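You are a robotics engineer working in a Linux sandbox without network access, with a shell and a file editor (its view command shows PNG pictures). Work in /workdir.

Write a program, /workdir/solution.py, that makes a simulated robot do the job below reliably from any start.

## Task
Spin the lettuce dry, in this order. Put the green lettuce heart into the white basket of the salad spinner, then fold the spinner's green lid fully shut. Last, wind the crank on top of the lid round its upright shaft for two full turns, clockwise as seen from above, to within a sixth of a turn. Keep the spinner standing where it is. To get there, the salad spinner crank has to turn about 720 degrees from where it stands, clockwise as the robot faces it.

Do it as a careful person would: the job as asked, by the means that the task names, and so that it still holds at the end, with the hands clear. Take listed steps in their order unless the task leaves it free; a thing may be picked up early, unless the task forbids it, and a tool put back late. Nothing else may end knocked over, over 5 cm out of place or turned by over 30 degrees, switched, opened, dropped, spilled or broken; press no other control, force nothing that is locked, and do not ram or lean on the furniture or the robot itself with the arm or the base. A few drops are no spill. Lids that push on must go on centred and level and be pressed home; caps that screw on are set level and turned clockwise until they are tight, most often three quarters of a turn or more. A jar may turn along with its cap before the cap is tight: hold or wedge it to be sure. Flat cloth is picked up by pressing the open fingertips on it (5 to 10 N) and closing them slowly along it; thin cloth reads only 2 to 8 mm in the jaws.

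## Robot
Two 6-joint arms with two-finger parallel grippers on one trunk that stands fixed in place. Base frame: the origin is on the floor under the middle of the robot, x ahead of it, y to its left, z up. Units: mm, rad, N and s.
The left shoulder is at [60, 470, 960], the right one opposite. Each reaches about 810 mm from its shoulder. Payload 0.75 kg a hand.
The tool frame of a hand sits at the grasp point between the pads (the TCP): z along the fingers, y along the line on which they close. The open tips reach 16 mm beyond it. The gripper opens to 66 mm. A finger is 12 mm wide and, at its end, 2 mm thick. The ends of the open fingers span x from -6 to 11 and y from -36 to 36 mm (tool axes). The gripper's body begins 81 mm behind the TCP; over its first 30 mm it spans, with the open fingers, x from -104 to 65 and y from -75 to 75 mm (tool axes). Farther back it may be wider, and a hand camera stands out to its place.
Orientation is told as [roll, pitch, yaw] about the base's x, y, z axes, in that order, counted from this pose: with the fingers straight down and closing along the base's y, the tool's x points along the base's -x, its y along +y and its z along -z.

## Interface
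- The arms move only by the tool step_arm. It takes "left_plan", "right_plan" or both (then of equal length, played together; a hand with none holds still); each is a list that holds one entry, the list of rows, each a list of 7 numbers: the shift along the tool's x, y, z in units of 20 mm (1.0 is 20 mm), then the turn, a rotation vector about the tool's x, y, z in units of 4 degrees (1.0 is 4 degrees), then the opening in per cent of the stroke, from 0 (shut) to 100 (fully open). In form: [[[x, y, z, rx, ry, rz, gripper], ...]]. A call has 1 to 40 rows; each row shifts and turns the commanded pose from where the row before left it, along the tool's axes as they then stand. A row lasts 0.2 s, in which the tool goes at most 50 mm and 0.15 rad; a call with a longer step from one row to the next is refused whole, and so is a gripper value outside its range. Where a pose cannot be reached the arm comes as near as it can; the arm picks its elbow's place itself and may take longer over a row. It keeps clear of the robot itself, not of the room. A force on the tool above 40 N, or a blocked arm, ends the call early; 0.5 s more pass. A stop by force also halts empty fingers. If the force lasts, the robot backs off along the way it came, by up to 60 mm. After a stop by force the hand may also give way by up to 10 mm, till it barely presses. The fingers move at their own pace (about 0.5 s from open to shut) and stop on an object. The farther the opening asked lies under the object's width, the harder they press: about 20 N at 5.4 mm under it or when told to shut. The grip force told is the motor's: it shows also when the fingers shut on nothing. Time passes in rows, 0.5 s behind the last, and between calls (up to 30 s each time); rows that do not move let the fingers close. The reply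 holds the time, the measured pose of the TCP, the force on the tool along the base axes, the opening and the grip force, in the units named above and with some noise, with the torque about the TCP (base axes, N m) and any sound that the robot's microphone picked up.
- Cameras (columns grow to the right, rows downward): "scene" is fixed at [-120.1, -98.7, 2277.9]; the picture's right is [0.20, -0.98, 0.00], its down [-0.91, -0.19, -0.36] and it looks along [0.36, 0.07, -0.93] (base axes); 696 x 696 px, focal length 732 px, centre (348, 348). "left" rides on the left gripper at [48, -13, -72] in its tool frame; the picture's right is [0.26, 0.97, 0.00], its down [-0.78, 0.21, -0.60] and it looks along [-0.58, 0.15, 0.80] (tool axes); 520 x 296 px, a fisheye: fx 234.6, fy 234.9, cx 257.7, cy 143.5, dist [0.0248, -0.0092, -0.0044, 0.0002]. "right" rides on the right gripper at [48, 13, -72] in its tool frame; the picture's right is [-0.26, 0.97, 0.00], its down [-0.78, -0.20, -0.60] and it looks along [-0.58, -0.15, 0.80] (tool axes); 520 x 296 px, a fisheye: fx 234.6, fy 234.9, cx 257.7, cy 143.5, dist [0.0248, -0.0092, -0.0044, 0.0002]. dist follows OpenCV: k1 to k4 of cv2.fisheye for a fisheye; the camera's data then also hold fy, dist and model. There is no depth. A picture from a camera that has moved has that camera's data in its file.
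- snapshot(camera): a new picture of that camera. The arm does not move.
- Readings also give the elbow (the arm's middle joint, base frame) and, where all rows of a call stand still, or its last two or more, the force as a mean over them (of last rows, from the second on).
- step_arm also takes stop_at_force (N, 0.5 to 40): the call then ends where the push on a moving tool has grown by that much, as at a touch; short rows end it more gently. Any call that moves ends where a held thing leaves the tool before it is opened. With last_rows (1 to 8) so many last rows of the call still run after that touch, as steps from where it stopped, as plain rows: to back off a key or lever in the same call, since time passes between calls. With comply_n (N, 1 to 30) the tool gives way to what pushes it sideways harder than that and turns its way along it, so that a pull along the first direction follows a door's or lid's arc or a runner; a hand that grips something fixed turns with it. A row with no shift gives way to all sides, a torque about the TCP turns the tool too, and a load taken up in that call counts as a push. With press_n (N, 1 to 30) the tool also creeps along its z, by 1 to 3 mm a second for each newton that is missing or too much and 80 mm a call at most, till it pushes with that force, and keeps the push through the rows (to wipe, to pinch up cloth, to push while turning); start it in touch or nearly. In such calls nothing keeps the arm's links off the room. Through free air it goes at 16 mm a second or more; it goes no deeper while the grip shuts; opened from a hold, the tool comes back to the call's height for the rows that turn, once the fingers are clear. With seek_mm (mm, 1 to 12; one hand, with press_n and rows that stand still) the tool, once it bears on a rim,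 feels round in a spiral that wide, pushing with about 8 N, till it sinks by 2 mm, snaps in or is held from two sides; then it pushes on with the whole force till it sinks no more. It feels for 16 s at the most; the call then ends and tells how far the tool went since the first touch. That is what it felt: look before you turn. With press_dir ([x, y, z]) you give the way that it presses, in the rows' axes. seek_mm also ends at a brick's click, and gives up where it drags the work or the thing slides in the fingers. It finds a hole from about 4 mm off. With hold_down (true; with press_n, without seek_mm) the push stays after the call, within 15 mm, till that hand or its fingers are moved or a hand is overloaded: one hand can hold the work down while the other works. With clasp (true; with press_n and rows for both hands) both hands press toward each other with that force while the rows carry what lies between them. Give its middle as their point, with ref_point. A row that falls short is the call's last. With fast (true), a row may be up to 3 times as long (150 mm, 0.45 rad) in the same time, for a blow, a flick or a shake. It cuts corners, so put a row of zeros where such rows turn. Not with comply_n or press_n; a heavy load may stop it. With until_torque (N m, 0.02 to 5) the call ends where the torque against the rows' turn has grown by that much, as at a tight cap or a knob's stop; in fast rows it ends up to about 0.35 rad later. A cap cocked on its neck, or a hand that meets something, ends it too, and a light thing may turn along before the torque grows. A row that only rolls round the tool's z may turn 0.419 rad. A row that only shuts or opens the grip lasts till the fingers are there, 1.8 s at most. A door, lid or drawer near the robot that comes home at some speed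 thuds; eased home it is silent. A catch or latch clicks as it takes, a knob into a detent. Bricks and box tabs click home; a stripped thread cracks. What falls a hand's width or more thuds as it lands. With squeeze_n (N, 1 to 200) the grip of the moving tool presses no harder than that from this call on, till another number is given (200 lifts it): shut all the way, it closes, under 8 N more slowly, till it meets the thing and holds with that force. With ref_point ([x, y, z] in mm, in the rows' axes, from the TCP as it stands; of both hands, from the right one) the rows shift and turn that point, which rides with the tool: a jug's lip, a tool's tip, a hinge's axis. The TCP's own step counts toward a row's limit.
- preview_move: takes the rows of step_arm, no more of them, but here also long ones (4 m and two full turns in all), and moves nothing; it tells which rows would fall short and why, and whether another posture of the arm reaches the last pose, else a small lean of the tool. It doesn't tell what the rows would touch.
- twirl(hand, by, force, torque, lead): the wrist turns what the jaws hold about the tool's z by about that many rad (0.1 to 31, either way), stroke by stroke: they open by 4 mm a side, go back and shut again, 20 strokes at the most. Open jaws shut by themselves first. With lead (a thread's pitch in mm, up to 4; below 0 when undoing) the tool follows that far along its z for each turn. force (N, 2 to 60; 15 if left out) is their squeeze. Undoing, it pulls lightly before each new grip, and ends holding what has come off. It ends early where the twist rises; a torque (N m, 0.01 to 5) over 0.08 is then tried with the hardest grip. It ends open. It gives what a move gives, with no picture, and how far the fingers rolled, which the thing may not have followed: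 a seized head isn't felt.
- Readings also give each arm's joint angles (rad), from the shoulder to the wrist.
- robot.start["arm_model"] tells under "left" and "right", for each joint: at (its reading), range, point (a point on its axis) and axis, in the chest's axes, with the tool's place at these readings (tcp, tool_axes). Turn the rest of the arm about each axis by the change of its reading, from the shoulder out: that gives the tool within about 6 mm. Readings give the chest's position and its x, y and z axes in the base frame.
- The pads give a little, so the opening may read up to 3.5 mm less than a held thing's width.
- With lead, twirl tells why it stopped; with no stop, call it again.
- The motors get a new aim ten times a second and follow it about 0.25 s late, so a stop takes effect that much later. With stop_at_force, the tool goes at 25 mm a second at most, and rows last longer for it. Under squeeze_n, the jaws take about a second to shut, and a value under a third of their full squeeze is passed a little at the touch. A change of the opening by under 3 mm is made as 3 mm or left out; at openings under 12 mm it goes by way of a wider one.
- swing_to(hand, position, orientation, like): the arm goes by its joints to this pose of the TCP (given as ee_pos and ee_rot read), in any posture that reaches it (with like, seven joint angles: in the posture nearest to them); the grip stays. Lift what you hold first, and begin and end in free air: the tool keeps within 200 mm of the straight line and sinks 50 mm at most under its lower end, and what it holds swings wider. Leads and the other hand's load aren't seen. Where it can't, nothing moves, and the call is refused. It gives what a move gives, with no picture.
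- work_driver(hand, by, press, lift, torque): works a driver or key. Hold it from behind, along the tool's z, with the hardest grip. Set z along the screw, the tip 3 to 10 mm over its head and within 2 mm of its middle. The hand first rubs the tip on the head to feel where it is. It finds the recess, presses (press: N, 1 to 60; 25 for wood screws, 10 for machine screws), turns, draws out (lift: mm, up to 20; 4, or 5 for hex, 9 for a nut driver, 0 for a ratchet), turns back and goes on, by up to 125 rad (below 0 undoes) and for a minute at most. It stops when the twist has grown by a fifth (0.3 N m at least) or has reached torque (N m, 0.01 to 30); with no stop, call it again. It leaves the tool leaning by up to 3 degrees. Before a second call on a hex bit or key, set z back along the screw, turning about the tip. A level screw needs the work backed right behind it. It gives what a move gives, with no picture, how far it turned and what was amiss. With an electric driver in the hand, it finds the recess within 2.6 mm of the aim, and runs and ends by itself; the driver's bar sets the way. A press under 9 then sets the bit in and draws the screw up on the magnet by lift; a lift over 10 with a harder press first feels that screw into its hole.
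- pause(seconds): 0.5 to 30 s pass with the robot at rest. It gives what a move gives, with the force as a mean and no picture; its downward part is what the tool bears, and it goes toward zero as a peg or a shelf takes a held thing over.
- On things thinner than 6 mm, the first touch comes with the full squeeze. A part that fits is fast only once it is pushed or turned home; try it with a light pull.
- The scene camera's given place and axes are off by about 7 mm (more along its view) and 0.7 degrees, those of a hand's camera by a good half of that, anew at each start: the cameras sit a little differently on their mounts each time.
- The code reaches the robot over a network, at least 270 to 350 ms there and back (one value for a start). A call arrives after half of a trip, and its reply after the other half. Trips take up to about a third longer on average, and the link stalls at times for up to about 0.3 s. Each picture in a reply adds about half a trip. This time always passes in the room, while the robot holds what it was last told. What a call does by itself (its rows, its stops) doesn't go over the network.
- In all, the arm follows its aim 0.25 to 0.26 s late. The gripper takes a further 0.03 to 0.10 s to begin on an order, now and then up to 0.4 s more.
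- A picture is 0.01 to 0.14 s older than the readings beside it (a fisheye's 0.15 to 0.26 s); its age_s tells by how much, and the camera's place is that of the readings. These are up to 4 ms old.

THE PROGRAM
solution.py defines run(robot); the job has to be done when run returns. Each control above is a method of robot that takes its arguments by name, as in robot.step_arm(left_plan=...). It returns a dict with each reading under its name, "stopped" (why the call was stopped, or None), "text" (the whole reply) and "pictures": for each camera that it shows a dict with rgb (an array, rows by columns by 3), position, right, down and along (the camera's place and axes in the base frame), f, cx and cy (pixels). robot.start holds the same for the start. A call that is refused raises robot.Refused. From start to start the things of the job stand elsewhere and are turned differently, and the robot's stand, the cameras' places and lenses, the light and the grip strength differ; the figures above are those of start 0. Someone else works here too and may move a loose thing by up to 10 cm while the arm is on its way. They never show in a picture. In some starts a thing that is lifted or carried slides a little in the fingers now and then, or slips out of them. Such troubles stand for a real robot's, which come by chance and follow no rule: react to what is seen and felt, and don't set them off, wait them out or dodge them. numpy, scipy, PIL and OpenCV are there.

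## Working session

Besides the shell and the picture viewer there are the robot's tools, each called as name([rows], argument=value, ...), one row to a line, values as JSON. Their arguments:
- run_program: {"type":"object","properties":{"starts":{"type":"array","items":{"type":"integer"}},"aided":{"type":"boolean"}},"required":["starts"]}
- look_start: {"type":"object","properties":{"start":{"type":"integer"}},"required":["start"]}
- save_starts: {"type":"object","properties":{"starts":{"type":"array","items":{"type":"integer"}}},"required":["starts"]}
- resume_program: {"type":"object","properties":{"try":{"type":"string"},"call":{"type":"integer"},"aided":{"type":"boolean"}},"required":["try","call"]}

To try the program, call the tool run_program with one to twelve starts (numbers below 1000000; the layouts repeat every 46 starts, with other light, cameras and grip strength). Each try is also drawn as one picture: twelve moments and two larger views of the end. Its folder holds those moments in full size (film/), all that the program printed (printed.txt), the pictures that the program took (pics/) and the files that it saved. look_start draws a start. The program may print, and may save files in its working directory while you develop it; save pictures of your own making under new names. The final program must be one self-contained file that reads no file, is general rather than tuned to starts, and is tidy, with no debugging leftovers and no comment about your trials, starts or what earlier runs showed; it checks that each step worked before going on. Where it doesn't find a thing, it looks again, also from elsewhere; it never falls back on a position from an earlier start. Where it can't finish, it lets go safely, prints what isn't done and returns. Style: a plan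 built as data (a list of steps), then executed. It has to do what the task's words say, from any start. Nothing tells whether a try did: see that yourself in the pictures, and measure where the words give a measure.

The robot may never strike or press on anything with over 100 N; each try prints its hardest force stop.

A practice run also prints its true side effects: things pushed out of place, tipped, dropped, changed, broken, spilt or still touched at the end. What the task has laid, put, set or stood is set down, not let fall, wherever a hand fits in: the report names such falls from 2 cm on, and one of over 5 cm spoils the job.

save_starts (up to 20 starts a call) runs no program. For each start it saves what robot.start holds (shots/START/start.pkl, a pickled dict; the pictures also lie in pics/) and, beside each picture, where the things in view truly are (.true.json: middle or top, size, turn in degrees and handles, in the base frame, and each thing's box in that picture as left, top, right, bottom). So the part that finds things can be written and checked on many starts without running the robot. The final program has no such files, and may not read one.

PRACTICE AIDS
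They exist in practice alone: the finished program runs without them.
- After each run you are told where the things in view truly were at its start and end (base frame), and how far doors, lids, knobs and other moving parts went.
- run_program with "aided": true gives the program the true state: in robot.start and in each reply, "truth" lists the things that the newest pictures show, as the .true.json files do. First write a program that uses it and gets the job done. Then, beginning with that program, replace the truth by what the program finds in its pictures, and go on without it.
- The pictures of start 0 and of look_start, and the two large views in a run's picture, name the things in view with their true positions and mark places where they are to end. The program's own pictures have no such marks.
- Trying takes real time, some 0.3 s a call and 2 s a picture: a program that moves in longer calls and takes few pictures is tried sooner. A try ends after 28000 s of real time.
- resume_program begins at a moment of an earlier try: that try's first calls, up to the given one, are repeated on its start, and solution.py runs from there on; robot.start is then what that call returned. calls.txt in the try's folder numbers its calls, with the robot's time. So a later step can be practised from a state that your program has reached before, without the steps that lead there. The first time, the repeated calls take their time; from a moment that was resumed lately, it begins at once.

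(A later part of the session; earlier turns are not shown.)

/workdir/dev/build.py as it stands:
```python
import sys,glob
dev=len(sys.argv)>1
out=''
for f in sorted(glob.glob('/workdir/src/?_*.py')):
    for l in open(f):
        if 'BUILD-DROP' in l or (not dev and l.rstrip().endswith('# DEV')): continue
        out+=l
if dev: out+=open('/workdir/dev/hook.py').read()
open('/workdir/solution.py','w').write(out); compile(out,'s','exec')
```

run_program(starts=[353,323,371,342,355,356,327,341,324,335], aided=true)

```text
start 353: the program ran to its end; ended at 374 s after 159 calls; force stops 0; side effects: none; picture: runs/031_start353/film.png
truly, at the start (base frame, mm): lettuce heart middle [604.0, -315.0, 766.0]; salad spinner middle [548.0, 23.0, 806.0], turned 142.0 degrees; salad spinner lid middle [473.0, -75.0, 1001.0], turned to 95.0 degrees (shut 0.0, open 95.0); salad spinner crank middle [417.0, -85.0, 996.0], turned to 0.0 degrees (shut 0.0, open 360.0)
truly, at the end (base frame, mm): salad spinner middle [544.0, 22.0, 806.0], turned 139.0 degrees; salad spinner lid middle [551.0, 30.0, 870.0], turned to -0.0 degrees (shut 0.0, open 95.0); salad spinner crank middle [518.0, 49.0, 912.0], turned to -712.2 degrees (shut 0.0, open 360.0)
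truly, parts that move: salad spinner lid turns from 0 (shut) to 95 (open) degrees: 95 at the start, -0 to 95 on the way, -0 at the end; salad spinner crank turns from 0 (shut) to 360 (open) degrees: 0 at the start, -712.2 to 8.2 on the way, -712.2 at the end; salad spinner basket turns from 0 (shut) to 360 (open) degrees: 0.1 at the start, -2136.5 to 24.7 on the way, -2136.5 at the end
Done: the lettuce is in the basket, the lid is shut and the crank has made two turns.

start 323: the program ran to its end; ended at 363 s after 160 calls; force stops 2, the hardest at 40 N; side effects: none; picture: runs/031_start323/film.png
truly, at the start (base frame, mm): lettuce heart middle [454.0, -215.0, 766.0]; salad spinner middle [561.0, 77.0, 806.0], turned -2.0 degrees; salad spinner lid middle [566.0, 200.0, 1001.0], turned to 95.0 degrees (shut 0.0, open 95.0); salad spinner crank middle [606.0, 241.0, 996.0], turned to 0.0 degrees (shut 0.0, open 360.0)
truly, at the end (base frame, mm): lettuce heart middle [545.0, 89.0, 774.0]; salad spinner middle [561.0, 78.0, 806.0], turned -2.0 degrees; salad spinner lid middle [561.0, 68.0, 870.0], turned to -0.0 degrees (shut 0.0, open 95.0); salad spinner crank middle [598.0, 63.0, 912.0], turned to -728.2 degrees (shut 0.0, open 360.0)
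truly, parts that move: salad spinner lid turns from 0 (shut) to 95 (open) degrees: 95 at the start, -0 to 95 on the way, -0 at the end; salad spinner crank turns from 0 (shut) to 360 (open) degrees: 0 at the start, -728.2 to 9.7 on the way, -728.2 at the end; salad spinner basket turns from 0 (shut) to 360 (open) degrees: 0.1 at the start, -2184.5 to 29.2 on the way, -2184.5 at the end
Done: the lettuce is in the basket, the lid is shut and the crank has made two turns.

start 371: the program ran to its end; ended at 274 s after 136 calls; force stops 0; side effects: none; picture: runs/031_start371/film.png
truly, at the start (base frame, mm): lettuce heart middle [721.0, -149.0, 766.0]; salad spinner middle [477.0, -5.0, 806.0], turned 56.0 degrees; salad spinner lid middle [375.0, 64.0, 1001.0], turned to 95.0 degrees (shut 0.0, open 95.0); salad spinner crank middle [362.0, 119.0, 996.0], turned to 0.0 degrees (shut 0.0, open 360.0)
truly, at the end (base frame, mm): salad spinner middle [477.0, -5.0, 806.0], turned 56.0 degrees; salad spinner lid middle [485.0, -11.0, 870.0], turned to -0.0 degrees (shut 0.0, open 95.0); salad spinner crank middle [503.0, 23.0, 912.0], turned to -716.3 degrees (shut 0.0, open 360.0)
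truly, parts that move: salad spinner lid turns from 0 (shut) to 95 (open) degrees: 95 at the start, -0 to 95 on the way, -0 at the end; salad spinner crank turns from 0 (shut) to 360 (open) degrees: 0 at the start, -716.3 to 5 on the way, -716.3 at the end; salad spinner basket turns from 0 (shut) to 360 (open) degrees: 0.1 at the start, -2148.9 to 15.1 on the way, -2148.9 at the end
Done: the lettuce is in the basket, the lid is shut and the crank has made two turns.

start 342: the program ran to its end; ended at 304 s after 142 calls; force stops 0; side effects: none; picture: runs/031_start342/film.png
truly, at the start (base frame, mm): lettuce heart middle [404.0, -315.0, 766.0]; salad spinner middle [399.0, -22.0, 806.0], turned 23.0 degrees; salad spinner lid middle [351.0, 92.0, 1001.0], turned to 95.0 degrees (shut 0.0, open 95.0); salad spinner crank middle [369.0, 146.0, 996.0], turned to 0.0 degrees (shut 0.0, open 360.0)
truly, at the end (base frame, mm): lettuce heart middle [425.0, -36.0, 774.0]; salad spinner middle [399.0, -21.0, 806.0], turned 23.0 degrees; salad spinner lid middle [403.0, -31.0, 870.0], turned to -0.0 degrees (shut 0.0, open 95.0); salad spinner crank middle [439.0, -22.0, 912.0], turned to -732.6 degrees (shut 0.0, open 360.0)
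truly, parts that move: salad spinner lid turns from 0 (shut) to 95 (open) degrees: 95 at the start, -0 to 95 on the way, -0 at the end; salad spinner crank turns from 0 (shut) to 360 (open) degrees: 0 at the start, -732.6 to 8.9 on the way, -732.6 at the end; salad spinner basket turns from 0 (shut) to 360 (open) degrees: 0.1 at the start, -2197.8 to 26.6 on the way, -2197.8 at the end
Done: the lettuce is in the basket, the lid is shut and the crank has made two turns.

start 355: the program ran to its end; ended at 326 s after 143 calls; force stops 0; side effects: none; picture: runs/031_start355/film.png
truly, at the start (base frame, mm): lettuce heart middle [454.0, -215.0, 766.0]; salad spinner middle [413.0, 35.0, 806.0], turned -91.0 degrees; salad spinner lid middle [536.0, 32.0, 1001.0], turned to 95.0 degrees (shut 0.0, open 95.0); salad spinner crank middle [578.0, -6.0, 996.0], turned to 0.0 degrees (shut 0.0, open 360.0)
truly, at the end (base frame, mm): salad spinner middle [411.0, 35.0, 806.0], turned -93.0 degrees; salad spinner lid middle [402.0, 35.0, 870.0], turned to -0.0 degrees (shut 0.0, open 95.0); salad spinner crank middle [399.0, -2.0, 912.0], turned to -723.8 degrees (shut 0.0, open 360.0)
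truly, parts that move: salad spinner lid turns from 0 (shut) to 95 (open) degrees: 95 at the start, -0 to 95 on the way, -0 at the end; salad spinner crank turns from 0 (shut) to 360 (open) degrees: 0 at the start, -723.8 to 0.2 on the way, -723.8 at the end; salad spinner basket turns from 0 (shut) to 360 (open) degrees: 0.1 at the start, -2171.5 to 0.6 on the way, -2171.5 at the end
Done: the lettuce is in the basket, the lid is shut and the crank has made two turns.

start 356: the program ran to its end; ended at 355 s after 156 calls; force stops 0; side effects: none; picture: runs/031_start356/film.png
truly, at the start (base frame, mm): lettuce heart middle [354.0, -265.0, 766.0]; salad spinner middle [391.0, 19.0, 806.0], turned -69.0 degrees; salad spinner lid middle [507.0, 63.0, 1001.0], turned to 95.0 degrees (shut 0.0, open 95.0); salad spinner crank middle [560.0, 43.0, 996.0], turned to 0.0 degrees (shut 0.0, open 360.0)
truly, at the end (base frame, mm): salad spinner middle [391.0, 18.0, 806.0], turned -70.0 degrees; salad spinner lid middle [382.0, 14.0, 870.0], turned to -0.0 degrees (shut 0.0, open 95.0); salad spinner crank middle [397.0, -21.0, 912.0], turned to -720.3 degrees (shut 0.0, open 360.0)
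truly, parts that move: salad spinner lid turns from 0 (shut) to 95 (open) degrees: 95 at the start, -0 to 95 on the way, -0 at the end; salad spinner crank turns from 0 (shut) to 360 (open) degrees: 0 at the start, -720.3 to 0.2 on the way, -720.3 at the end; salad spinner basket turns from 0 (shut) to 360 (open) degrees: 0.1 at the start, -2161 to 0.5 on the way, -2161 at the end
Done: the lettuce is in the basket, the lid is shut and the crank has made two turns.

start 327: the program ran to its end; ended at 301 s after 138 calls; force stops 0; side effects: none; picture: runs/031_start327/film.png
truly, at the start (base frame, mm): lettuce heart middle [354.0, -365.0, 766.0]; salad spinner middle [446.0, -67.0, 806.0], turned 11.0 degrees; salad spinner lid middle [423.0, 54.0, 1001.0], turned to 95.0 degrees (shut 0.0, open 95.0); salad spinner crank middle [453.0, 103.0, 996.0], turned to 0.0 degrees (shut 0.0, open 360.0); lemon middle [521.0, -457.0, 779.0]
truly, at the end (base frame, mm): salad spinner middle [444.0, -66.0, 806.0], turned 9.0 degrees; salad spinner lid middle [446.0, -76.0, 870.0], turned to -0.0 degrees (shut 0.0, open 95.0); salad spinner crank middle [484.0, -73.0, 912.0], turned to -727.2 degrees (shut 0.0, open 360.0); lemon middle [521.0, -457.0, 779.0]
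truly, parts that move: salad spinner lid turns from 0 (shut) to 95 (open) degrees: 95 at the start, -0 to 95 on the way, -0 at the end; salad spinner crank turns from 0 (shut) to 360 (open) degrees: 0 at the start, -727.2 to 0.2 on the way, -727.2 at the end; salad spinner basket turns from 0 (shut) to 360 (open) degrees: 0.1 at the start, -2181.7 to 0.6 on the way, -2181.7 at the end
Done: the lettuce is in the basket, the lid is shut and the crank has made two turns.

start 341: the program ran to its end; ended at 304 s after 142 calls; force stops 0; side effects: none; picture: runs/031_start341/film.png
truly, at the start (base frame, mm): lettuce heart middle [354.0, -265.0, 766.0]; salad spinner middle [365.0, -4.0, 806.0], turned -159.0 degrees; salad spinner lid middle [409.0, -120.0, 1001.0], turned to 95.0 degrees (shut 0.0, open 95.0); salad spinner crank middle [388.0, -173.0, 996.0], turned to 0.0 degrees (shut 0.0, open 360.0)
truly, at the end (base frame, mm): salad spinner middle [365.0, -5.0, 806.0], turned -160.0 degrees; salad spinner lid middle [361.0, 4.0, 870.0], turned to -0.0 degrees (shut 0.0, open 95.0); salad spinner crank middle [325.0, -5.0, 912.0], turned to -729.3 degrees (shut 0.0, open 360.0)
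truly, parts that move: salad spinner lid turns from 0 (shut) to 95 (open) degrees: 95 at the start, -0 to 95 on the way, -0 at the end; salad spinner crank turns from 0 (shut) to 360 (open) degrees: 0 at the start, -729.3 to 1.3 on the way, -729.3 at the end; salad spinner basket turns from 0 (shut) to 360 (open) degrees: 0.1 at the start, -2188 to 4 on the way, -2188 at the end
Done: the lettuce is in the basket, the lid is shut and the crank has made two turns.

start 324: the program ran to its end; ended at 306 s after 142 calls; force stops 3, the hardest at 40 N; side effects: none; picture: runs/031_start324/film.png
truly, at the start (base frame, mm): lettuce heart middle [404.0, -415.0, 766.0]; salad spinner middle [402.0, -94.0, 806.0], turned -26.0 degrees; salad spinner lid middle [456.0, 17.0, 1001.0], turned to 95.0 degrees (shut 0.0, open 95.0); salad spinner crank middle [509.0, 38.0, 996.0], turned to 0.0 degrees (shut 0.0, open 360.0)
truly, at the end (base frame, mm): lettuce heart middle [417.0, -101.0, 774.0]; salad spinner middle [402.0, -93.0, 806.0], turned -26.0 degrees; salad spinner lid middle [398.0, -102.0, 870.0], turned to -0.0 degrees (shut 0.0, open 95.0); salad spinner crank middle [428.0, -124.0, 912.0], turned to -732.4 degrees (shut 0.0, open 360.0)
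truly, parts that move: salad spinner lid turns from 0 (shut) to 95 (open) degrees: 95 at the start, -0 to 95 on the way, -0 at the end; salad spinner crank turns from 0 (shut) to 360 (open) degrees: 0 at the start, -732.4 to 6 on the way, -732.4 at the end; salad spinner basket turns from 0 (shut) to 360 (open) degrees: 0.1 at the start, -2197.1 to 18 on the way, -2197.1 at the end
Done: the lettuce is in the basket, the lid is shut and the crank has made two turns.

start 335: the program ran to its end; ended at 284 s after 129 calls; force stops 0; side effects: none; picture: runs/031_start335/film.png
truly, at the start (base frame, mm): lettuce heart middle [404.0, -215.0, 766.0]; salad spinner middle [384.0, 107.0, 806.0], turned 75.0 degrees; salad spinner lid middle [265.0, 140.0, 1001.0], turned to 95.0 degrees (shut 0.0, open 95.0); salad spinner crank middle [235.0, 187.0, 996.0], turned to 0.0 degrees (shut 0.0, open 360.0)
truly, at the end (base frame, mm): lettuce heart middle [433.0, 113.0, 774.0]; salad spinner middle [384.0, 107.0, 806.0], turned 74.0 degrees; salad spinner lid middle [394.0, 105.0, 870.0], turned to -0.0 degrees (shut 0.0, open 95.0); salad spinner crank middle [407.0, 140.0, 912.0], turned to -727.3 degrees (shut 0.0, open 360.0)
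truly, parts that move: salad spinner lid turns from 0 (shut) to 95 (open) degrees: 95 at the start, -0 to 95 on the way, -0 at the end; salad spinner crank turns from 0 (shut) to 360 (open) degrees: 0 at the start, -727.3 to 5.7 on the way, -727.3 at the end; salad spinner basket turns from 0 (shut) to 360 (open) degrees: 0.1 at the start, -2181.8 to 17.1 on the way, -2181.8 at the end
Done: the lettuce is in the basket, the lid is shut and the crank has made two turns.
```

```bash
cd /workdir; for r in runs/031_*; do echo "$(basename $r): clicks $(grep -c 'heard: click' $r/moves.txt) | $(grep FAULT $r/dev.txt | sed 's/.*ignored//' | tr '\n' ' ' | cut -c1-120)"; done; for r in runs/031_start323 runs/031_start324; do echo == $r; grep -B2 -A2 "stopped\|force" $r/moves.txt | grep -v " truth " | cut -c1-250; grep -n "STEP\|  ! " $r/dev.txt | cut -c1-140; done
```

```text
031_start323: clicks 1 |  (0.11635528346628864, 0.9760549290103292)  (0.15633397058957865, 0.9523203896190786) 
031_start324: clicks 1 |  (0.0, 0.9534622208432862)  (0.0, 0.9269878115604661) 
031_start327: clicks 1 |  (-0.041213762658320205, 0.9305586590585312)  (-0.041213762658320205, 0.97993540186012) 
031_start335: clicks 1 |  (0.07382774884650442, 0.9533555491405524)  (0.11635528346628862, 0.9587771561872461) 
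031_start341: clicks 1 |  (0.0, 0.9671225728189957)  (0.0, 0.9769009382564421) 
031_start342: clicks 1 |  (0.041213762658320205, 0.9722945652487343)  (0.0425275346197842, 0.9690573586795889) 
031_start353: clicks 1 |  (0.0, 0.9807898689083873)  (0.0, 0.9669139511901971) 
031_start355: clicks 1 |  (0.0, 0.9842638459923877)  (0.0, 0.9719764652276973) 
031_start356: clicks 1 |  (0.0425275346197842, 0.9372408396898669)  (0.0, 0.9456190722418468) 
031_start371: clicks 1 |  (0.041213762658320205, 0.9822521452370876)  (0.041213762658320205, 0.9920445303735) 
== runs/031_start323
49 t123.1 left step_arm n2 [584.4  59.9 805.7] miss [1.9 0.7 1.3] F[-13.7, 11.6, 3.7] gap 59.8 []
50 t126.6 left step_arm n13 [560.2  60.5 940.5] miss [-1.8 -3.3 -0.9] F[-2.5, 3.2, -9.1] gap 59.8 []
51 t128.0 left step_arm n3 [564.4  64.9 944.5] miss [2.5 1.1 3.1] F[-0.7, 1.1, -0.3] gap 59.8 ['stopped in row 3 (left hand): the force on the tool passed its limit at 40 N (the readings are from after the stop); the commanded pose is now the measure
52 t129.5 left step_arm n3 [560.2  62.2 933.2] miss [-1.7 -1.7 -8.2] F[-1.1, 1.0, -0.6] gap 59.8 ['stopped in row 3 (left hand): the force on the tool passed its limit at 40 N (the readings are from after the stop); the commanded pose is now the meas
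53 t130.8 left step_arm n2 [562.2  65.3 936.7] miss [ 0.2  1.4 -4.7] F[-10.1, 7.5, -8.8] gap 59.8 []
54 t131.9 left swing_to n0 [562.3  65.5 932.7] miss [ 0.3  1.6 -8.8] F[1.2, -1.4, 4.0] gap 59.8 []
1:STEP find the spinner
2:STEP find the lettuce
3:STEP share out the work between the hands
11:STEP pick up the lettuce
14:STEP pass the lettuce to the hand that fits into the basket
17:STEP set the lettuce down in the basket
19:  ! 51 ['stopped in row 3 (left hand): the force on the tool passed its limit at 40 N (the readings are from after the stop); the command
20:  ! 52 ['stopped in row 3 (left hand): the force on the tool passed its limit at 40 N (the readings are from after the stop); the command
21:STEP fold the lid shut
33:  ! 71 ['heard: click']
36:STEP wind the crank two turns clockwise
113:STEP take the hands clear
== runs/031_start324
51 t117.2 left step_arm n4 [ 452.9 -115.7  920.9] miss [ 2.6  2.3 -0.1] F[-14.8, 34.2, -2.4] gap 20.4 ['heard: click']
52 t118.6 left step_arm n3 [ 450.8 -116.9  918.9] miss [-2.2 -1.2 -2. ] F[-9.6, 20.0, -0.4] gap 50.2 []
53 t120.0 left step_arm n7 [ 441.6 -112.3  915.3] miss [ 20.1 -16.  -46.4] F[-16.0, 31.9, -2.5] gap 50.2 ['stopped in row 3 (left hand): the force on the tool passed its limit at 40 N (the readings are from after the stop); the commanded pose is now 
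54 t121.5 left step_arm n11 [ 446.4 -108.3  920. ] miss [ 24.8 -12.  -41.7] F[-15.8, 31.9, -2.8] gap 50.2 ['stopped in row 4 (left hand): the force on the tool passed its limit at 40 N (the readings are from after the stop); the commanded pose is now
55 t123.3 left step_arm n11 [ 439.8 -109.6  931.4] miss [ 18.2 -13.3 -30.3] F[-16.5, 31.5, -3.6] gap 50.2 ['stopped in row 5 (left hand): the force on the tool passed its limit at 40 N (the readings are from after the stop); the commanded pose is now
56 t125.9 left step_arm n9 [422.8 -96.8 963.2] miss [ 1.2 -0.5  1.5] F[15.1, -30.8, 2.1] gap 50.2 []
57 t130.0 left step_arm n2 [421.4 -96.1 964.6] miss [-0.2  0.2  2.9] F[0.0, 1.8, -6.6] gap 0.0 []
1:STEP find the spinner
2:STEP find the lettuce
3:STEP share out the work between the hands
8:STEP pick up the lettuce
11:STEP pass the lettuce to the hand that fits into the basket
12:STEP set the lettuce down in the basket
14:STEP fold the lid shut
29:  ! 51 ['heard: click']
31:  ! 53 ['stopped in row 3 (left hand): the force on the tool passed its limit at 40 N (the readings are from after the stop); the command
32:  ! 54 ['stopped in row 4 (left hand): the force on the tool passed its limit at 40 N (the readings are from after the stop); the command
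33:  ! 55 ['stopped in row 5 (left hand): the force on the tool passed its limit at 40 N (the readings are from after the stop); the command
35:STEP wind the crank two turns clockwise
112:STEP take the hands clear
```

```bash
cd /workdir; rm -rf /tmp/src_v6; cp -r src /tmp/src_v6; python3 dev/build.py; python3 dev/unused.py; awk 'length>120' solution.py; grep -n -i "DEV\|truth\|pickle\|open(\|FAULT\|trial\|earlier\|start 0" solution.py; python3 -m pyflakes solution.py 2>&1 | head; wc -l solution.py; sed -n 1,330p solution.py
```

```text
unused def run
unused attr wood
unused attr white
['                print(f"backing off: {trouble}")', '            print(f"giving up: {trouble}")', '            print(f"{step.name}: {stuck}")', '            print(f"{step.name}: {trouble}")', '        print("Not done: " + "; ".join(names[reached:]))', '        print("Done: the lettuce is in the basket, the lid is shut and the crank has made two turns.")']
0
520:    return max(finds, key=lambda find: find[1], default=(0.0, 0.0))
586:    return min(things, key=misfit, default=None)
594:    if min(misses, default=np.inf) > 45:
719:        """Run through the poses in as few calls as may be. Gives a fault, if any, and the poses from that call on."""
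726:                fault = reply["stopped"] or ("out of reach" if "out of reach" in reply["text"] else None)
728:                fault = f"move refused ({refusal})"
729:            if fault:
730:                return fault, [pose for _, pose in rows[first:]]
739:            fault, poses = self.send(poses, options)
740:            if not fault:
743:            if "force" not in fault or self.joints(self.pose)[2] > STRETCHED:
748:        raise Trouble(f"{self.side} arm: {fault}")
782:        rng = np.random.default_rng(0)
852:    rng = np.random.default_rng(1)
928:    """A pose that rests the load on a floor, by default the basket's.
1167:        best = max(fits, key=lambda fit: fit.count, default=None)
python3.13: No module named pyflakes
1603 solution.py
"""Put the lettuce into the salad spinner, fold the lid shut and wind the crank two turns.

The scene camera finds the things, the hand cameras refine their places just before each grip, and
every hand pose is chosen by searching for reach and clearance. Units: mm, rad, N; base frame.
"""
import copy
from collections import namedtuple
from dataclasses import dataclass, replace

import cv2
import numpy as np
from scipy import ndimage
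from scipy.spatial.transform import Rotation

# The salad spinner. Its own frame has the origin under the bowl's middle and +y toward the hinge.
TABLE_Z = 750.0
BOWL_R, BOWL_TOP, FOOT_R, FOOT_Z = 114.5, 862.0, 104.0, 767.0
RING_R, RING_Z = 100.0, 853.0
FLOOR_R, FLOOR_Z = 75.5, 760.0
HINGE_Y, HINGE_Z = 125.0, 874.0
LID_OPEN = np.radians(95)
# Parts of the lid, from its middle: x along the hinge, y toward the hinge, z out of the top face.
LID_R, LID_UNDER, LID_TOP = 115.0, -14.0, -3.0
BAR_Y, BAR_Z, BAR_HALF, BAR_R = -139.0, -8.5, 25.0, 5.0
CRANK_R, KNOB_R, KNOB_FOOT, KNOB_WAIST, KNOB_TOP = 50.0, 12.0, 30.0, 52.0, 64.0
LETTUCE_Z, LETTUCE_HALF, LETTUCE_R = 768.0, 38.0, 18.0

# The robot.
UPPER_ARM, FOREARM, HAND, STROKE = 305.9, 300.0, 200.0, 66.0
PLATE_FRONT, PLATE_TOP = 182.0, 835.0
JOINT_LOW = np.array([-2.0, -1.2, 0.30, -2.8, 0.25, -2.9])
JOINT_HIGH = np.array([2.0, 1.40, 2.70, 2.8, 2.10, 2.9])
STRETCHED = 0.9
# How far the joints trail their aim, and how much more a rising shoulder does for each mm of reach.
FRICTION, SAG = np.array([0.005, 0.002, 0.005, 0.004, 0.004, 0.005]), 7e-5
FINGERS_DOWN = np.diag([-1.0, 1.0, -1.0])
UP = np.array([0.0, 0.0, 1.0])
NO_BALLS = np.zeros((0, 4))


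class Trouble(Exception):
    """A step did not work out."""


class Stuck(Exception):
    """A hand cannot leave without dragging the spinner along."""


# ---------------------------------------------------------------- geometry

def turn(axis, angle):
    """Rotation matrices about axis 0, 1 or 2 for an array of angles."""
    angle = np.asarray(angle, float)
    i, j = (axis + 1) % 3, (axis + 2) % 3
    m = np.zeros(angle.shape + (3, 3))
    m[..., axis, axis] = 1
    m[..., i, i] = m[..., j, j] = np.cos(angle)
    m[..., j, i] = np.sin(angle)
    m[..., i, j] = -m[..., j, i]
    return m


def from_rotvec(v):
    return Rotation.from_rotvec(v).as_matrix()


def to_rotvec(m):
    return Rotation.from_matrix(m).as_rotvec()


def rotated(m, v):
    return (m @ np.asarray(v, float)[..., None])[..., 0]


def length(v):
    return np.linalg.norm(v, axis=-1)


def unit(v):
    return v / (length(v)[..., None] + 1e-12)


def wrapped(angle):
    return (angle + np.pi) % (2 * np.pi) - np.pi


def xyz(x, y, z):
    return np.stack(np.broadcast_arrays(x, y, z), -1).astype(float)


def circle(radius, z, angles):
    return xyz(radius * np.cos(angles), radius * np.sin(angles), z)


def grid(*axes):
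    """All combinations of the values, as one flat array for each axis."""
    return [a.ravel() for a in np.meshgrid(*axes, indexing="ij")]


def leaning(toward, tilt, yaw):
    """Tool axes turned by yaw, then with the fingers leant from straight down toward a bearing."""
    return turn(2, toward) @ turn(1, -tilt) @ turn(2, yaw - toward) @ FINGERS_DOWN


def corner_distance(a, b):
    """Signed distance to the quadrant in which a and b are both negative."""
    return np.hypot(np.maximum(a, 0), np.maximum(b, 0)) + np.minimum(np.maximum(a, b), 0)


def rod_distance(points, a, b):
    a, d = np.asarray(a, float), np.subtract(b, a)
    along = np.clip((points - a) @ d / (d @ d), 0, 1)
    return length(points - a - along[..., None] * d)


@dataclass(frozen=True)
class Spinner:
    """Where the spinner stands, how far its lid is open and which way the crank points on the lid."""
    at: np.ndarray
    yaw: float
    lid: float = LID_OPEN
    crank: float = 0.0

    def body_points(self, local):
        return local @ turn(2, self.yaw).T + self.at

    def lid_frame(self):
        axes = turn(2, self.yaw) @ turn(0, -self.lid)
        return self.body_points(xyz(0, HINGE_Y, HINGE_Z)) - HINGE_Y * axes[:, 1], axes

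    def lid_points(self, local):
        origin, axes = self.lid_frame()
        return local @ axes.T + origin

    def bar(self):
        return self.lid_points(xyz(0, BAR_Y, BAR_Z))

    def knob(self, height=KNOB_WAIST):
        return self.lid_points(circle(CRANK_R, height, self.crank))

    def distance(self, points, skip=()):
        """Signed distance from the points to the spinner, without the parts named in skip."""
        own = points - self.at
        r, z = np.hypot(own[..., 0], own[..., 1]), own[..., 2]
        d = corner_distance(np.abs(r - 105) - 10, z - BOWL_TOP)
        origin, axes = self.lid_frame()
        own = (points - origin) @ axes
        r, z = np.hypot(own[..., 0], own[..., 1]), own[..., 2]
        half = (LID_TOP - LID_UNDER) / 2
        d = np.minimum(d, corner_distance(r - LID_R, np.abs(z - LID_UNDER - half) - half))
        if "handle" not in skip:
            loop = rod_distance(own, (-BAR_HALF, BAR_Y + 5, BAR_Z), (BAR_HALF, BAR_Y + 5, BAR_Z))
            d = np.minimum(d, loop - 2 * BAR_R)
        if "crank" not in skip:
            foot, top = (circle(CRANK_R, h, self.crank) for h in (KNOB_FOOT, KNOB_TOP - 4))
            d = np.minimum(d, rod_distance(own, foot, top) - KNOB_R)
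            d = np.minimum(d, rod_distance(own, (0, 0, 20), foot - 8 * UP) - 9)
        return d


# ---------------------------------------------------------------- the arm's kinematics and shape

def arm_frames(shoulder, q):
    """Elbow, wrist, TCP and tool axes for joint angles (base, shoulder, elbow, three of the wrist)."""
    upper = turn(2, q[..., 0]) @ turn(1, q[..., 1])
    fore = upper @ turn(1, q[..., 2])
    axes = fore @ turn(2, q[..., 3]) @ turn(1, q[..., 4]) @ turn(2, q[..., 5])
    elbow = shoulder + UPPER_ARM * upper[..., 2]
    wrist = elbow + FOREARM * fore[..., 2]
    return elbow, wrist, wrist + HAND * axes[..., 2], axes


def arm_joints(shoulder, tcp, axes):
    """Joint angles for tool poses, elbow up. Out of reach gives a nearly straight elbow."""
    w = tcp - HAND * axes[..., 2] - shoulder
    out = np.hypot(w[..., 0], w[..., 1])
    base = np.arctan2(w[..., 1], w[..., 0])
    cosine = (length(w) ** 2 - UPPER_ARM ** 2 - FOREARM ** 2) / (2 * UPPER_ARM * FOREARM)
    elbow = np.arccos(np.clip(cosine, -1, np.cos(0.2)))
    lift = np.arctan2(out, w[..., 2]) - np.arctan2(FOREARM * np.sin(elbow), UPPER_ARM + FOREARM * np.cos(elbow))
    m = np.swapaxes(turn(2, base) @ turn(1, lift + elbow), -1, -2) @ axes
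    return np.stack([base, lift, elbow, np.arctan2(m[..., 1, 2], m[..., 0, 2]),
                     np.arccos(np.clip(m[..., 2, 2], -1, 1)), np.arctan2(m[..., 2, 1], -m[..., 2, 0])], -1)


def joint_slack(q):
    return np.minimum(q - JOINT_LOW, JOINT_HIGH - q).min(-1)


def gripper_balls(camera_y):
    """The gripper's rail, motor, cameras and wrist as balls (x, y, z, radius) in its tool frame."""
    rail = [(x, y, -81, 17) for x in (-25, -2) for y in (-60, -30, 0, 30, 60)]
    return np.array(rail + [(-15, 0, -112, 32), (-55, 0, -120, 18), (-90, 0, -112, 32), (48, camera_y, -76, 18),
                            (26, camera_y, -80, 12), (0, 0, -150, 33), (0, 0, -176, 33)], float)


def finger_balls(gap, tips=True):
    finger = [(-12, 15, -42, 13), (13, 15, -42, 13), (-10, 15, -60, 13), (8, 15, -60, 13)]
    if tips:
        finger += [(2, 1, 12, 4), (2, 4, 1, 7), (-3, 8, -12, 8), (6, 8, -12, 8), (-7, 12, -26, 10), (9, 12, -26, 10)]
    return np.array([(x, side * (gap / 2 + y), z, r) for side in (-1, 1) for x, y, z, r in finger], float)


def arm_balls(shoulder, q, hand):
    """Middles and radii of balls that cover the arm and the given hand."""
    elbow, wrist, tcp, axes = arm_frames(shoulder, q)
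    along = np.linspace(0, 1, 9)[:, None]
    middles = [tcp[..., None, :] + hand[:, :3] @ np.swapaxes(axes, -1, -2),
               wrist[..., None, :] + along * (elbow - wrist)[..., None, :],
               elbow[..., None, :] + along[1:5] * (shoulder - elbow)[..., None, :]]
    radii = np.r_[hand[:, 3], 40, 44, 42, 36, 32, 32, 32, 38, 46, 42, 38, 38, 38]
    return np.concatenate(middles, -2), radii


def clearance(shoulder, q, hand, spinner, skip=(), balls=()):
    """Least distance from the arm to the table, the base plate, the spinner and the given balls."""
    middles, radii = arm_balls(shoulder, q, hand)
    d = corner_distance(middles[..., 0] - PLATE_FRONT, middles[..., 2] - PLATE_TOP) - 8
    if "table" not in skip:
        d = np.minimum(d, middles[..., 2] - TABLE_Z)
    if spinner is not None:
        d = np.minimum(d, spinner.distance(middles, skip))
    for ball in balls:
        d = np.minimum(d, length(middles - ball[:3]) - ball[3])
    return (d - radii).min(-1)


def too_low(tcp):
    """By how much a hand is below the height that keeps it over unknown things and the chairs beside the table."""
    astray = np.maximum(tcp[..., 0] - 600, 0) + np.maximum(np.abs(tcp[..., 1]) - 340, 0)
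    return np.maximum(np.minimum(870 + 2 * astray, 1100) - tcp[..., 2], 0)


# ---------------------------------------------------------------- seeing

# The likely errors of an arm: of its six joint readings, and of its camera's place and turn on the hand.
ARM_DOUBT = np.r_[[0.02] * 3, [0.045] * 3, 4, 4, 5, [0.007] * 3]
# How much they change from one posture to the next.
ARM_DRIFT = np.r_[[0.003] * 6, [0] * 6]
# The likely errors of the spinner's x, y, z and turn, by what has happened since it was measured.
SEARCHED, FOUND, FOLDED, WOUND = (np.array(doubt, float) for doubt in
                                  ((50, 50, 10, 0.3), (14, 14, 2, 0.02), (15, 15, 0.3, 0.2), (3, 3, 0.1, 0.03)))
# The room's greys lean a little toward brown.
USUAL_TINT = np.array([0.055, 0.0, -0.065])


def colour_cast(rgb):
    """By how much a picture's greys are too red and too blue, as a factor for each channel."""
    pixels = rgb[::3, ::3].reshape(-1, 3)
    pixels = pixels[(pixels.min(1) > 35) & (pixels.max(1) < 245)]
    tints, grey = np.log(pixels / pixels[:, 1:2]), np.zeros(3)
    for _ in range(4):
        grey = np.median(np.r_[tints[length(tints - grey) < 0.25], [grey]], 0)
    return np.exp(grey - USUAL_TINT)


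class View:
    """One picture with its camera."""

    def __init__(self, picture, cast=None):
        self.position = np.array(picture["position"], float)
        self.axes = np.array([picture["right"], picture["down"], picture["along"]], float).T
        self.focal = np.array([picture["f"], picture.get("fy", picture["f"])], float)
        self.middle = np.array([picture["cx"], picture["cy"]], float)
        self.fisheye = picture.get("dist")
        self.blockers = NO_BALLS
        rgb = cv2.GaussianBlur(np.asarray(picture["rgb"], np.float32), (0, 0), 0.7)
        self.cast = colour_cast(rgb) if cast is None else cast
        r, g, b = np.moveaxis(rgb / self.cast, -1, 0)
        self.size = np.array(g.shape[::-1])
        self.green = np.clip(np.minimum(3 * (g - r), g - b) / (g + 25) * 4 - 0.15, 0, 1)
        hue, warmth = (g - b) / np.maximum(r - b, 1), (r - b) / (r + 10)
        self.wood = np.clip(np.min([hue - 0.35, (1.5 - warmth - hue) / 1.5, warmth - 0.15], 0) * 10, 0, 1)
        pale = np.sqrt(np.minimum(g, np.minimum(r, b)))
        self.white = pale / np.percentile(pale, 99)

    def corrected(self, _):
        return self

    def own(self, balls):
        """The balls in the camera's own frame."""
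        return np.c_[(balls[:, :3] - self.position) @ self.axes, balls[:, 3]]

    def bent(self, angle):
        return 1 + sum(k * angle ** (2 * i + 2) for i, k in enumerate(self.fisheye))

    def pixels(self, points):
        own = (points - self.position) @ self.axes
        if self.fisheye is None:
            return own[..., :2] / np.maximum(own[..., 2:], 1) * self.focal + self.middle
        side = length(own[..., :2]) + 1e-9
        angle = np.minimum(np.arctan2(side, own[..., 2]), 1.5)
        return own[..., :2] * (angle * self.bent(angle) / side)[..., None] * self.focal + self.middle

    def rays(self, pixels):
        flat = (pixels - self.middle) / self.focal
        if self.fisheye is None:
            return unit(xyz(flat[..., 0], flat[..., 1], 1) @ self.axes.T)
        angle = radius = length(flat)
        for _ in range(5):
            angle = radius / self.bent(angle)
        flat = unit(flat) * np.sin(angle)[..., None]
        return xyz(flat[..., 0], flat[..., 1], np.cos(angle)) @ self.axes.T

    def on_level(self, pixels, z):
        rays = self.rays(pixels)
        return self.position + rays * (z - self.position[2]) / np.minimum(rays[..., 2:], -1e-3)

    def shows(self, pixels):
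        """Which pixels lie inside the picture and beside the camera's own fingers."""
        free = np.all((pixels > 2) & (pixels < self.size - 3), -1)
        if self.fisheye is not None:
            free &= length(pixels - self.middle) < 0.49 * self.size[0]
            rays = self.rays(pixels) @ self.axes
            free &= np.all(length(np.cross(rays[..., None, :], self.blockers[:, :3])) > self.blockers[:, 3] + 2, -1)
        return free

    def sample(self, channel, pixels):
        return ndimage.map_coordinates(channel, np.moveaxis(pixels[..., ::-1], -1, 0), order=1, mode="nearest")

    def lid_in_line(self, spinner, points, margin=0.0, before=False):
        """Which lines of sight to the points meet the lid's disc (with before: on their way there)."""
        origin, axes = spinner.lid_frame()
        eye, way = (self.position - origin) @ axes, (points - self.position) @ axes
        met = np.zeros(points.shape[:-1], bool)
        for height in np.linspace(LID_UNDER - margin, LID_TOP + margin, 5):
            share = (height - eye[2]) / np.where(np.abs(way[..., 2]) < 1e-6, 1e-6, way[..., 2])
            inside = length(eye[:2] + share[..., None] * way[..., :2]) < LID_R + margin
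            met |= inside & (share > 0) & ((share < 1) | (not before))
        return met
```

```bash
cd /workdir; sed -n 330,600p solution.py
```

```text
        return met


class HandView(View):
    """A picture from a hand's camera. The eye is that camera in the tool frame, where the balls block it."""

    def __init__(self, picture, shoulder, eye, balls):
        super().__init__(picture, eye.cast)
        axes = self.axes @ eye.axes.T
        self.joints = arm_joints(shoulder, self.position - axes @ eye.position, axes)
        self.shoulder, self.eye, self.blockers = shoulder, eye, eye.own(balls)
        self.error = np.zeros(len(ARM_DOUBT))

    def corrected(self, change):
        """The same picture, taken by an arm whose errors are larger by that change."""
        view = copy.copy(self)
        view.error = self.error + change
        tcp, axes = arm_frames(self.shoulder, self.joints + view.error[:6])[2:]
        view.position = tcp + axes @ (self.eye.position + view.error[6:9])
        view.axes = axes @ from_rotvec(view.error[9:]) @ self.eye.axes
        return view


# Points of an outline, the way along it, the way out of the part, and what marks it in a picture.
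Outline = namedtuple("Outline", "points along out channel ridge on_lid")


def drum_outline(eye, radii, heights, count):
    """Silhouette of an upright drum seen from eye: its points, the way along it and the way out."""
    angles = np.arange(count) * 2 * np.pi / count
    out = circle(1, 0, angles)
    slant = unit(out + UP * (radii[0] - radii[1]) / (heights[1] - heights[0]))
    faces_eye = np.sum(slant * (eye - circle(radii[1], heights[1], angles)), -1) > 0
    upper = faces_eye != (eye[2] > np.mean(heights))
    points = circle(np.where(upper, radii[1], radii[0]), np.where(upper, heights[1], heights[0]), angles)
    return points, np.cross(UP, out), slant + np.where(upper, 1, -1)[:, None] * UP


def bowl_outlines(view, spinner):
    """The bowl's silhouette, the basket's white ring and the edge of its floor."""
    eye = (view.position - spinner.at) @ turn(2, spinner.yaw)
    angles = np.arange(48) * np.pi / 24
    out = circle(1, 0, angles)
    floor = circle(FLOOR_R, FLOOR_Z, angles)
    at_rim = floor + (eye - floor) * (RING_Z - FLOOR_Z) / (eye[2] - FLOOR_Z)
    seen = length(at_rim[:, :2]) < RING_R - 8
    parts = [(drum_outline(eye, (FOOT_R, BOWL_R), (FOOT_Z, BOWL_TOP), 48), False),
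             ((circle(RING_R, RING_Z, angles), np.cross(UP, out), out), True),
             ((floor[seen], np.cross(UP, out[seen]), out[seen]), False)]
    axes = turn(2, spinner.yaw)
    return [Outline(spinner.body_points(points), along @ axes.T, out @ axes.T, "white", ridge, False)
            for (points, along, out), ridge in parts]


def lid_outlines(view, spinner):
    """The silhouettes of the lid's disc and of its handle."""
    origin, axes = spinner.lid_frame()
    eye = (view.position - origin) @ axes
    points, along, out = drum_outline(eye, (LID_R, LID_R), (LID_UNDER, LID_TOP), 90)
    clear = np.abs(points[:, 0]) > 24
    disc = Outline(spinner.lid_points(points[clear]), along[clear] @ axes.T, out[clear] @ axes.T, "green", False, True)
    legs = xyz(np.repeat([-BAR_HALF, BAR_HALF], 3), BAR_Y + np.tile([8, 12, 16], 2), BAR_Z)
    middles = np.tile(np.r_[xyz(np.linspace(-17, 17, 8), BAR_Y, BAR_Z), legs], (2, 1))
    along = np.tile(np.repeat(np.eye(3)[:2], [8, 6], 0), (2, 1))
    out = unit(np.cross(along, eye - middles)) * np.repeat([1, -1], 14)[:, None]
    clear = ~view.lid_in_line(spinner, spinner.lid_points(middles + (BAR_R + 2) * out), 1.0)
    points, along, out = (middles + BAR_R * out)[clear], along[clear], out[clear]
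    return [disc, Outline(spinner.lid_points(points), along @ axes.T, out @ axes.T, "green", False, True)]


def across(view, outline):
    """Unit vectors across an outline and across the line of sight, pointing out of the part."""
    way = unit(np.cross(outline.along, outline.points - view.position))
    return way * np.sign(np.sum(way * outline.out, -1))[:, None]


def contrast(view, outline, shifts, width):
    """For each shift of the outline, by how much its inside outshines its outside."""
    if not len(outline.points):
        return np.zeros(len(shifts))
    points, step = outline.points + shifts[:, None], width * across(view, outline)
    channel = getattr(view, outline.channel)
    inner, outer = view.pixels(points - step), view.pixels(points + step)
    seen = np.all((outer > 0) & (outer < view.size), -1)
    return np.mean((view.sample(channel, inner) - view.sample(channel, outer)) * seen, -1)


def edge_matches(view, spinner, outline, reach):
    """Look across an outline for its edge: points, pixels found, pixel normals, and how many were in view."""
    pixels = view.pixels(outline.points)
    way = unit(view.pixels(outline.points + outline.along) - pixels)
    normal = way[:, ::-1] * [1, -1]
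    scale = np.sum(normal * (view.pixels(outline.points + across(view, outline)) - pixels), -1)
    normal *= np.sign(scale)[:, None]
    seen = view.shows(pixels)
    if not outline.on_lid:
        seen &= ~view.lid_in_line(spinner, outline.points, 4.0, before=True)
    offsets = np.arange(-reach, reach + 0.1, 0.5)
    line = pixels[:, None] + offsets[:, None] * normal[:, None]
    width = np.maximum(np.abs(scale) * 5, 2) if outline.ridge else np.full(len(scale), 1.5)
    step = width[:, None, None] * normal[:, None]
    channel = getattr(view, outline.channel)
    inner, outer = view.sample(channel, line - step), view.sample(channel, line + step)
    answer = inner - outer
    if outline.ridge:
        answer = view.sample(channel, line) - (inner + outer + np.abs(answer) / 2) / 2
    best = np.argmax(answer * np.exp(-0.5 * (offsets / reach) ** 2), 1)
    rows = np.arange(len(best))
    found = line[rows, best]
    good = seen & view.shows(found) & (answer[rows, best] > (0.2 if outline.on_lid else 0.04))
    return outline.points[good], found[good], normal[good], seen.sum()


Fit = namedtuple("Fit", "spinner view lid_share bowl_share count change information surprise")
# Which unknown a fit starts off from its guess, from what doubt on, and by how many times that doubt.
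FIT_STARTS = ((0, 8, [1.3]), (1, 8, [1.3]), (3, 0.05, [0.8, 1.6, 2.4]), (7, 0.02, [1.4]), (8, 0.02, [1.4]))


def fit_spinner(first_view, first, doubt, reach, change=0.0):
    """Move the spinner's model onto its edges in a picture, searching reach pixels round them.

    This changes the spinner's place and turn and, for a hand's view, the errors of that arm, each as
    far as their covariance, the doubt, allows.
    """
    def take(change):
        return first_view.corrected(change[4:]), replace(first, at=first.at + change[:3], yaw=first.yaw + change[3])

    steps, known = 1e-3 * np.sqrt(np.diag(doubt)), np.linalg.inv(doubt)
    change = change + np.zeros(len(doubt))
    for reach in np.geomspace(reach, 3, 8):
        view, spinner = take(change)
        outlines = [o for o in lid_outlines(view, spinner) + bowl_outlines(view, spinner) if len(o.points)]
        matches = [edge_matches(view, spinner, o, reach) for o in outlines]
        points, found, normal = (np.concatenate([m[i] for m in matches]) for i in range(3))
        local = (points - spinner.at) @ turn(2, spinner.yaw)

        def misses(change):
            view, spinner = take(change)
            return np.sum((view.pixels(spinner.body_points(local)) - found) * normal, -1)

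        miss = misses(change)
        slope = np.stack([misses(change + step) - miss for step in np.diag(steps)], -1) / steps
        for _ in range(4):
            weighted = slope.T / (1 + (miss / max(1.0, reach / 5)) ** 2) / max(2.5, reach / 2) ** 2
            change = change - np.linalg.solve(weighted @ slope + known, weighted @ miss + known @ change)
            miss = misses(change)
    fitting = np.abs(miss) < 1.5
    on_lid = np.concatenate([np.full(len(m[0]), o.on_lid) for o, m in zip(outlines, matches)])
    shares = []
    for part in (True, False):
        in_view = sum(m[3] for o, m in zip(outlines, matches) if o.on_lid == part)
        shares.append(np.sum(fitting & (on_lid == part)) / max(20, in_view))
    view, spinner = take(change)
    return Fit(spinner, view, *shares, int(fitting.sum()), change, weighted @ slope, change @ known @ change)


def fit_by_hand(view, spinner, doubt):
    """The best of several fits, which start with the spinner or the wrist a little off to each side."""
    starts = [0.0]
    for index, enough, sizes in FIT_STARTS:
        spread = np.sqrt(doubt[index, index])
        starts += [side * size * doubt[index] / spread for size in sizes for side in (-1, 1) if spread > enough]
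    fits = [fit_spinner(view, spinner, doubt, 8)] + [fit_spinner(view, spinner, doubt, 22, start) for start in starts]
    return max(fits, key=lambda fit: fit.count - fit.surprise / 2)


def knob_outline(eye):
    """Silhouette of the knob seen from eye: that of a drum, with points along its sides added."""
    radii, heights = (KNOB_R - 4, KNOB_R - 1), (KNOB_FOOT, KNOB_TOP)
    shares = np.tile(np.linspace(0.2, 0.9, 6), 2)
    out = np.repeat([1, -1], 6)[:, None] * unit(np.cross(UP, eye))
    sides = out * np.interp(shares, (0, 0.6), radii)[:, None] + xyz(0, 0, np.interp(shares, (0, 1), heights))
    return (np.r_[pair] for pair in zip(drum_outline(eye, radii, heights, 16), (sides, [UP] * 12, out)))


def crank_angle(view, spinner):
    """The crank's angle on the lid at which the wooden knob shows best, and how well it shows (up to 1)."""
    origin, axes = spinner.lid_frame()
    eye = (view.position - origin) @ axes
    shifts = xyz(*grid(np.arange(-9, 10, 1.5), [-2, 0, 2]), 0)
    finds = []
    for angle in np.arange(54) * np.pi / 27:
        foot, moves = circle(CRANK_R, 0, angle), shifts @ turn(2, angle).T
        if view.lid_in_line(spinner, spinner.lid_points(foot + KNOB_TOP * UP), before=True):
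            continue
        points, along, out = knob_outline(eye - foot)
        outline = Outline(spinner.lid_points(points + foot), along @ axes.T, out @ axes.T, "wood", False, True)
        score = np.mean([contrast(view, outline, moves @ axes.T, width) for width in (2, 4, 6)], 0)
        x, y, _ = foot + moves[np.argmax(score)]
        finds.append((np.arctan2(y, x), score.max()))
    return max(finds, key=lambda find: find[1], default=(0.0, 0.0))


def search_spinner(view, lid):
    """Search the whole table top for the spinner: the bowl's circle first, then the lid round it."""
    xs, ys = np.arange(220, 780, 8.0), np.arange(-440, 440, 8.0)
    probe = Spinner(xyz(450, 0, 0), 0.0, lid)
    places = xyz(*grid(xs, ys), 0)
    if lid > 0:
        rim, _, floor = bowl_outlines(view, probe)
        score = 2 * contrast(view, rim, places - probe.at, 8) + contrast(view, floor, places - probe.at, 8)
    else:
        score = contrast(view, lid_outlines(view, probe)[0], places - probe.at, 8)
    score = score.reshape(len(xs), len(ys))
    peaks = np.flatnonzero(score == ndimage.maximum_filter(score, 7))
    shifts = xyz(*grid([-8, 0, 8], [-8, 0, 8]), 0)
    guesses = []
    for peak in peaks[np.argsort(-score.ravel()[peaks])[:4]]:
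        for yaw in np.arange(0, 2 * np.pi, 0.07):
            guess = Spinner(places[peak], yaw, lid)
            disc, handle = (contrast(view, o, shifts, 5) for o in lid_outlines(view, guess))
            guesses.append((score.ravel()[peak] + np.max(disc + 0.3 * handle), guess))
    return max(guesses, key=lambda g: g[0])[1]


Leafy = namedtuple("Leafy", "middle heading size ray angle")


def green_things(view, spinner, level):
    """Green patches other than the lid, as they would lie at a level: middle, heading and size."""
    labels, count = ndimage.label(ndimage.binary_opening(view.green > 0.4))
    things = []
    for label in range(1, count + 1):
        pixels = np.argwhere(labels == label)[:, ::-1].astype(float)
        if len(pixels) < 25:
            continue
        if spinner is not None:
            margin = 12.0 if view.fisheye is not None else 7.0
            hinge = spinner.body_points(xyz(0, HINGE_Y - 5, HINGE_Z - 12))
            rays = view.rays(pixels)
            mine = view.lid_in_line(spinner, view.position + rays, margin)
            for part in (hinge, spinner.bar()):
                mine |= length(np.cross(rays, part - view.position)) < 28 + margin
            pixels = pixels[~mine]
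        if len(pixels) < 25:
            continue
        rays = view.rays(pixels)
        ray = unit(rays.mean(0))
        middle = view.on_level(view.pixels(view.position + ray), level)
        slant = ray[:2] / min(ray[2], -0.05)
        aside = (rays / (rays @ ray)[:, None] - ray) * length(middle - view.position)
        shadow = np.cov((aside[:, :2] - np.outer(aside[:, 2], slant)).T)
        spread, ways = np.linalg.eigh(shadow - np.outer(slant, slant) * (0.9 * LETTUCE_R) ** 2 / 4)
        things.append(Leafy(middle, np.arctan2(ways[1, 1], ways[0, 1]), 4 * np.sqrt(np.maximum(spread[::-1], 8)), ray,
                            4 * np.linalg.eigvalsh(np.cov(rays.T))[-1] ** 0.5))
    return things


def spot_lettuce(view, spinner, level=LETTUCE_Z, near=None, within=np.inf):
    """The green patch that is most like the lettuce in size, or None."""
    def misfit(thing):
        return length(np.log(thing.size / [70, 42])) + (0 if near is None else length(thing.middle - near) / 300)

    things = [t for t in green_things(view, spinner, level)
              if 25 < t.size[0] < 130 and 10 < t.size[1] < 85 and 100 < t.middle[0] < 900 and abs(t.middle[1]) < 700
              and (near is None or length(t.middle - near) < within)]
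    return min(things, key=misfit, default=None)


def held_middle(view, expected):
    """Where the lettuce in the other hand is: the point on its line of sight nearest to the expected one."""
    far = length(expected - view.position)
    rays = [thing.ray for thing in green_things(view, None, 0.0) if 20 < thing.angle * far < 110]
    misses = [length(view.position + far * ray - expected) for ray in rays]
    if min(misses, default=np.inf) > 45:
        raise Trouble("the lettuce does not show in the other hand")
    ray = rays[int(np.argmin(misses))]
    return view.position + ray * (ray @ (expected - view.position))


# ---------------------------------------------------------------- moving
```

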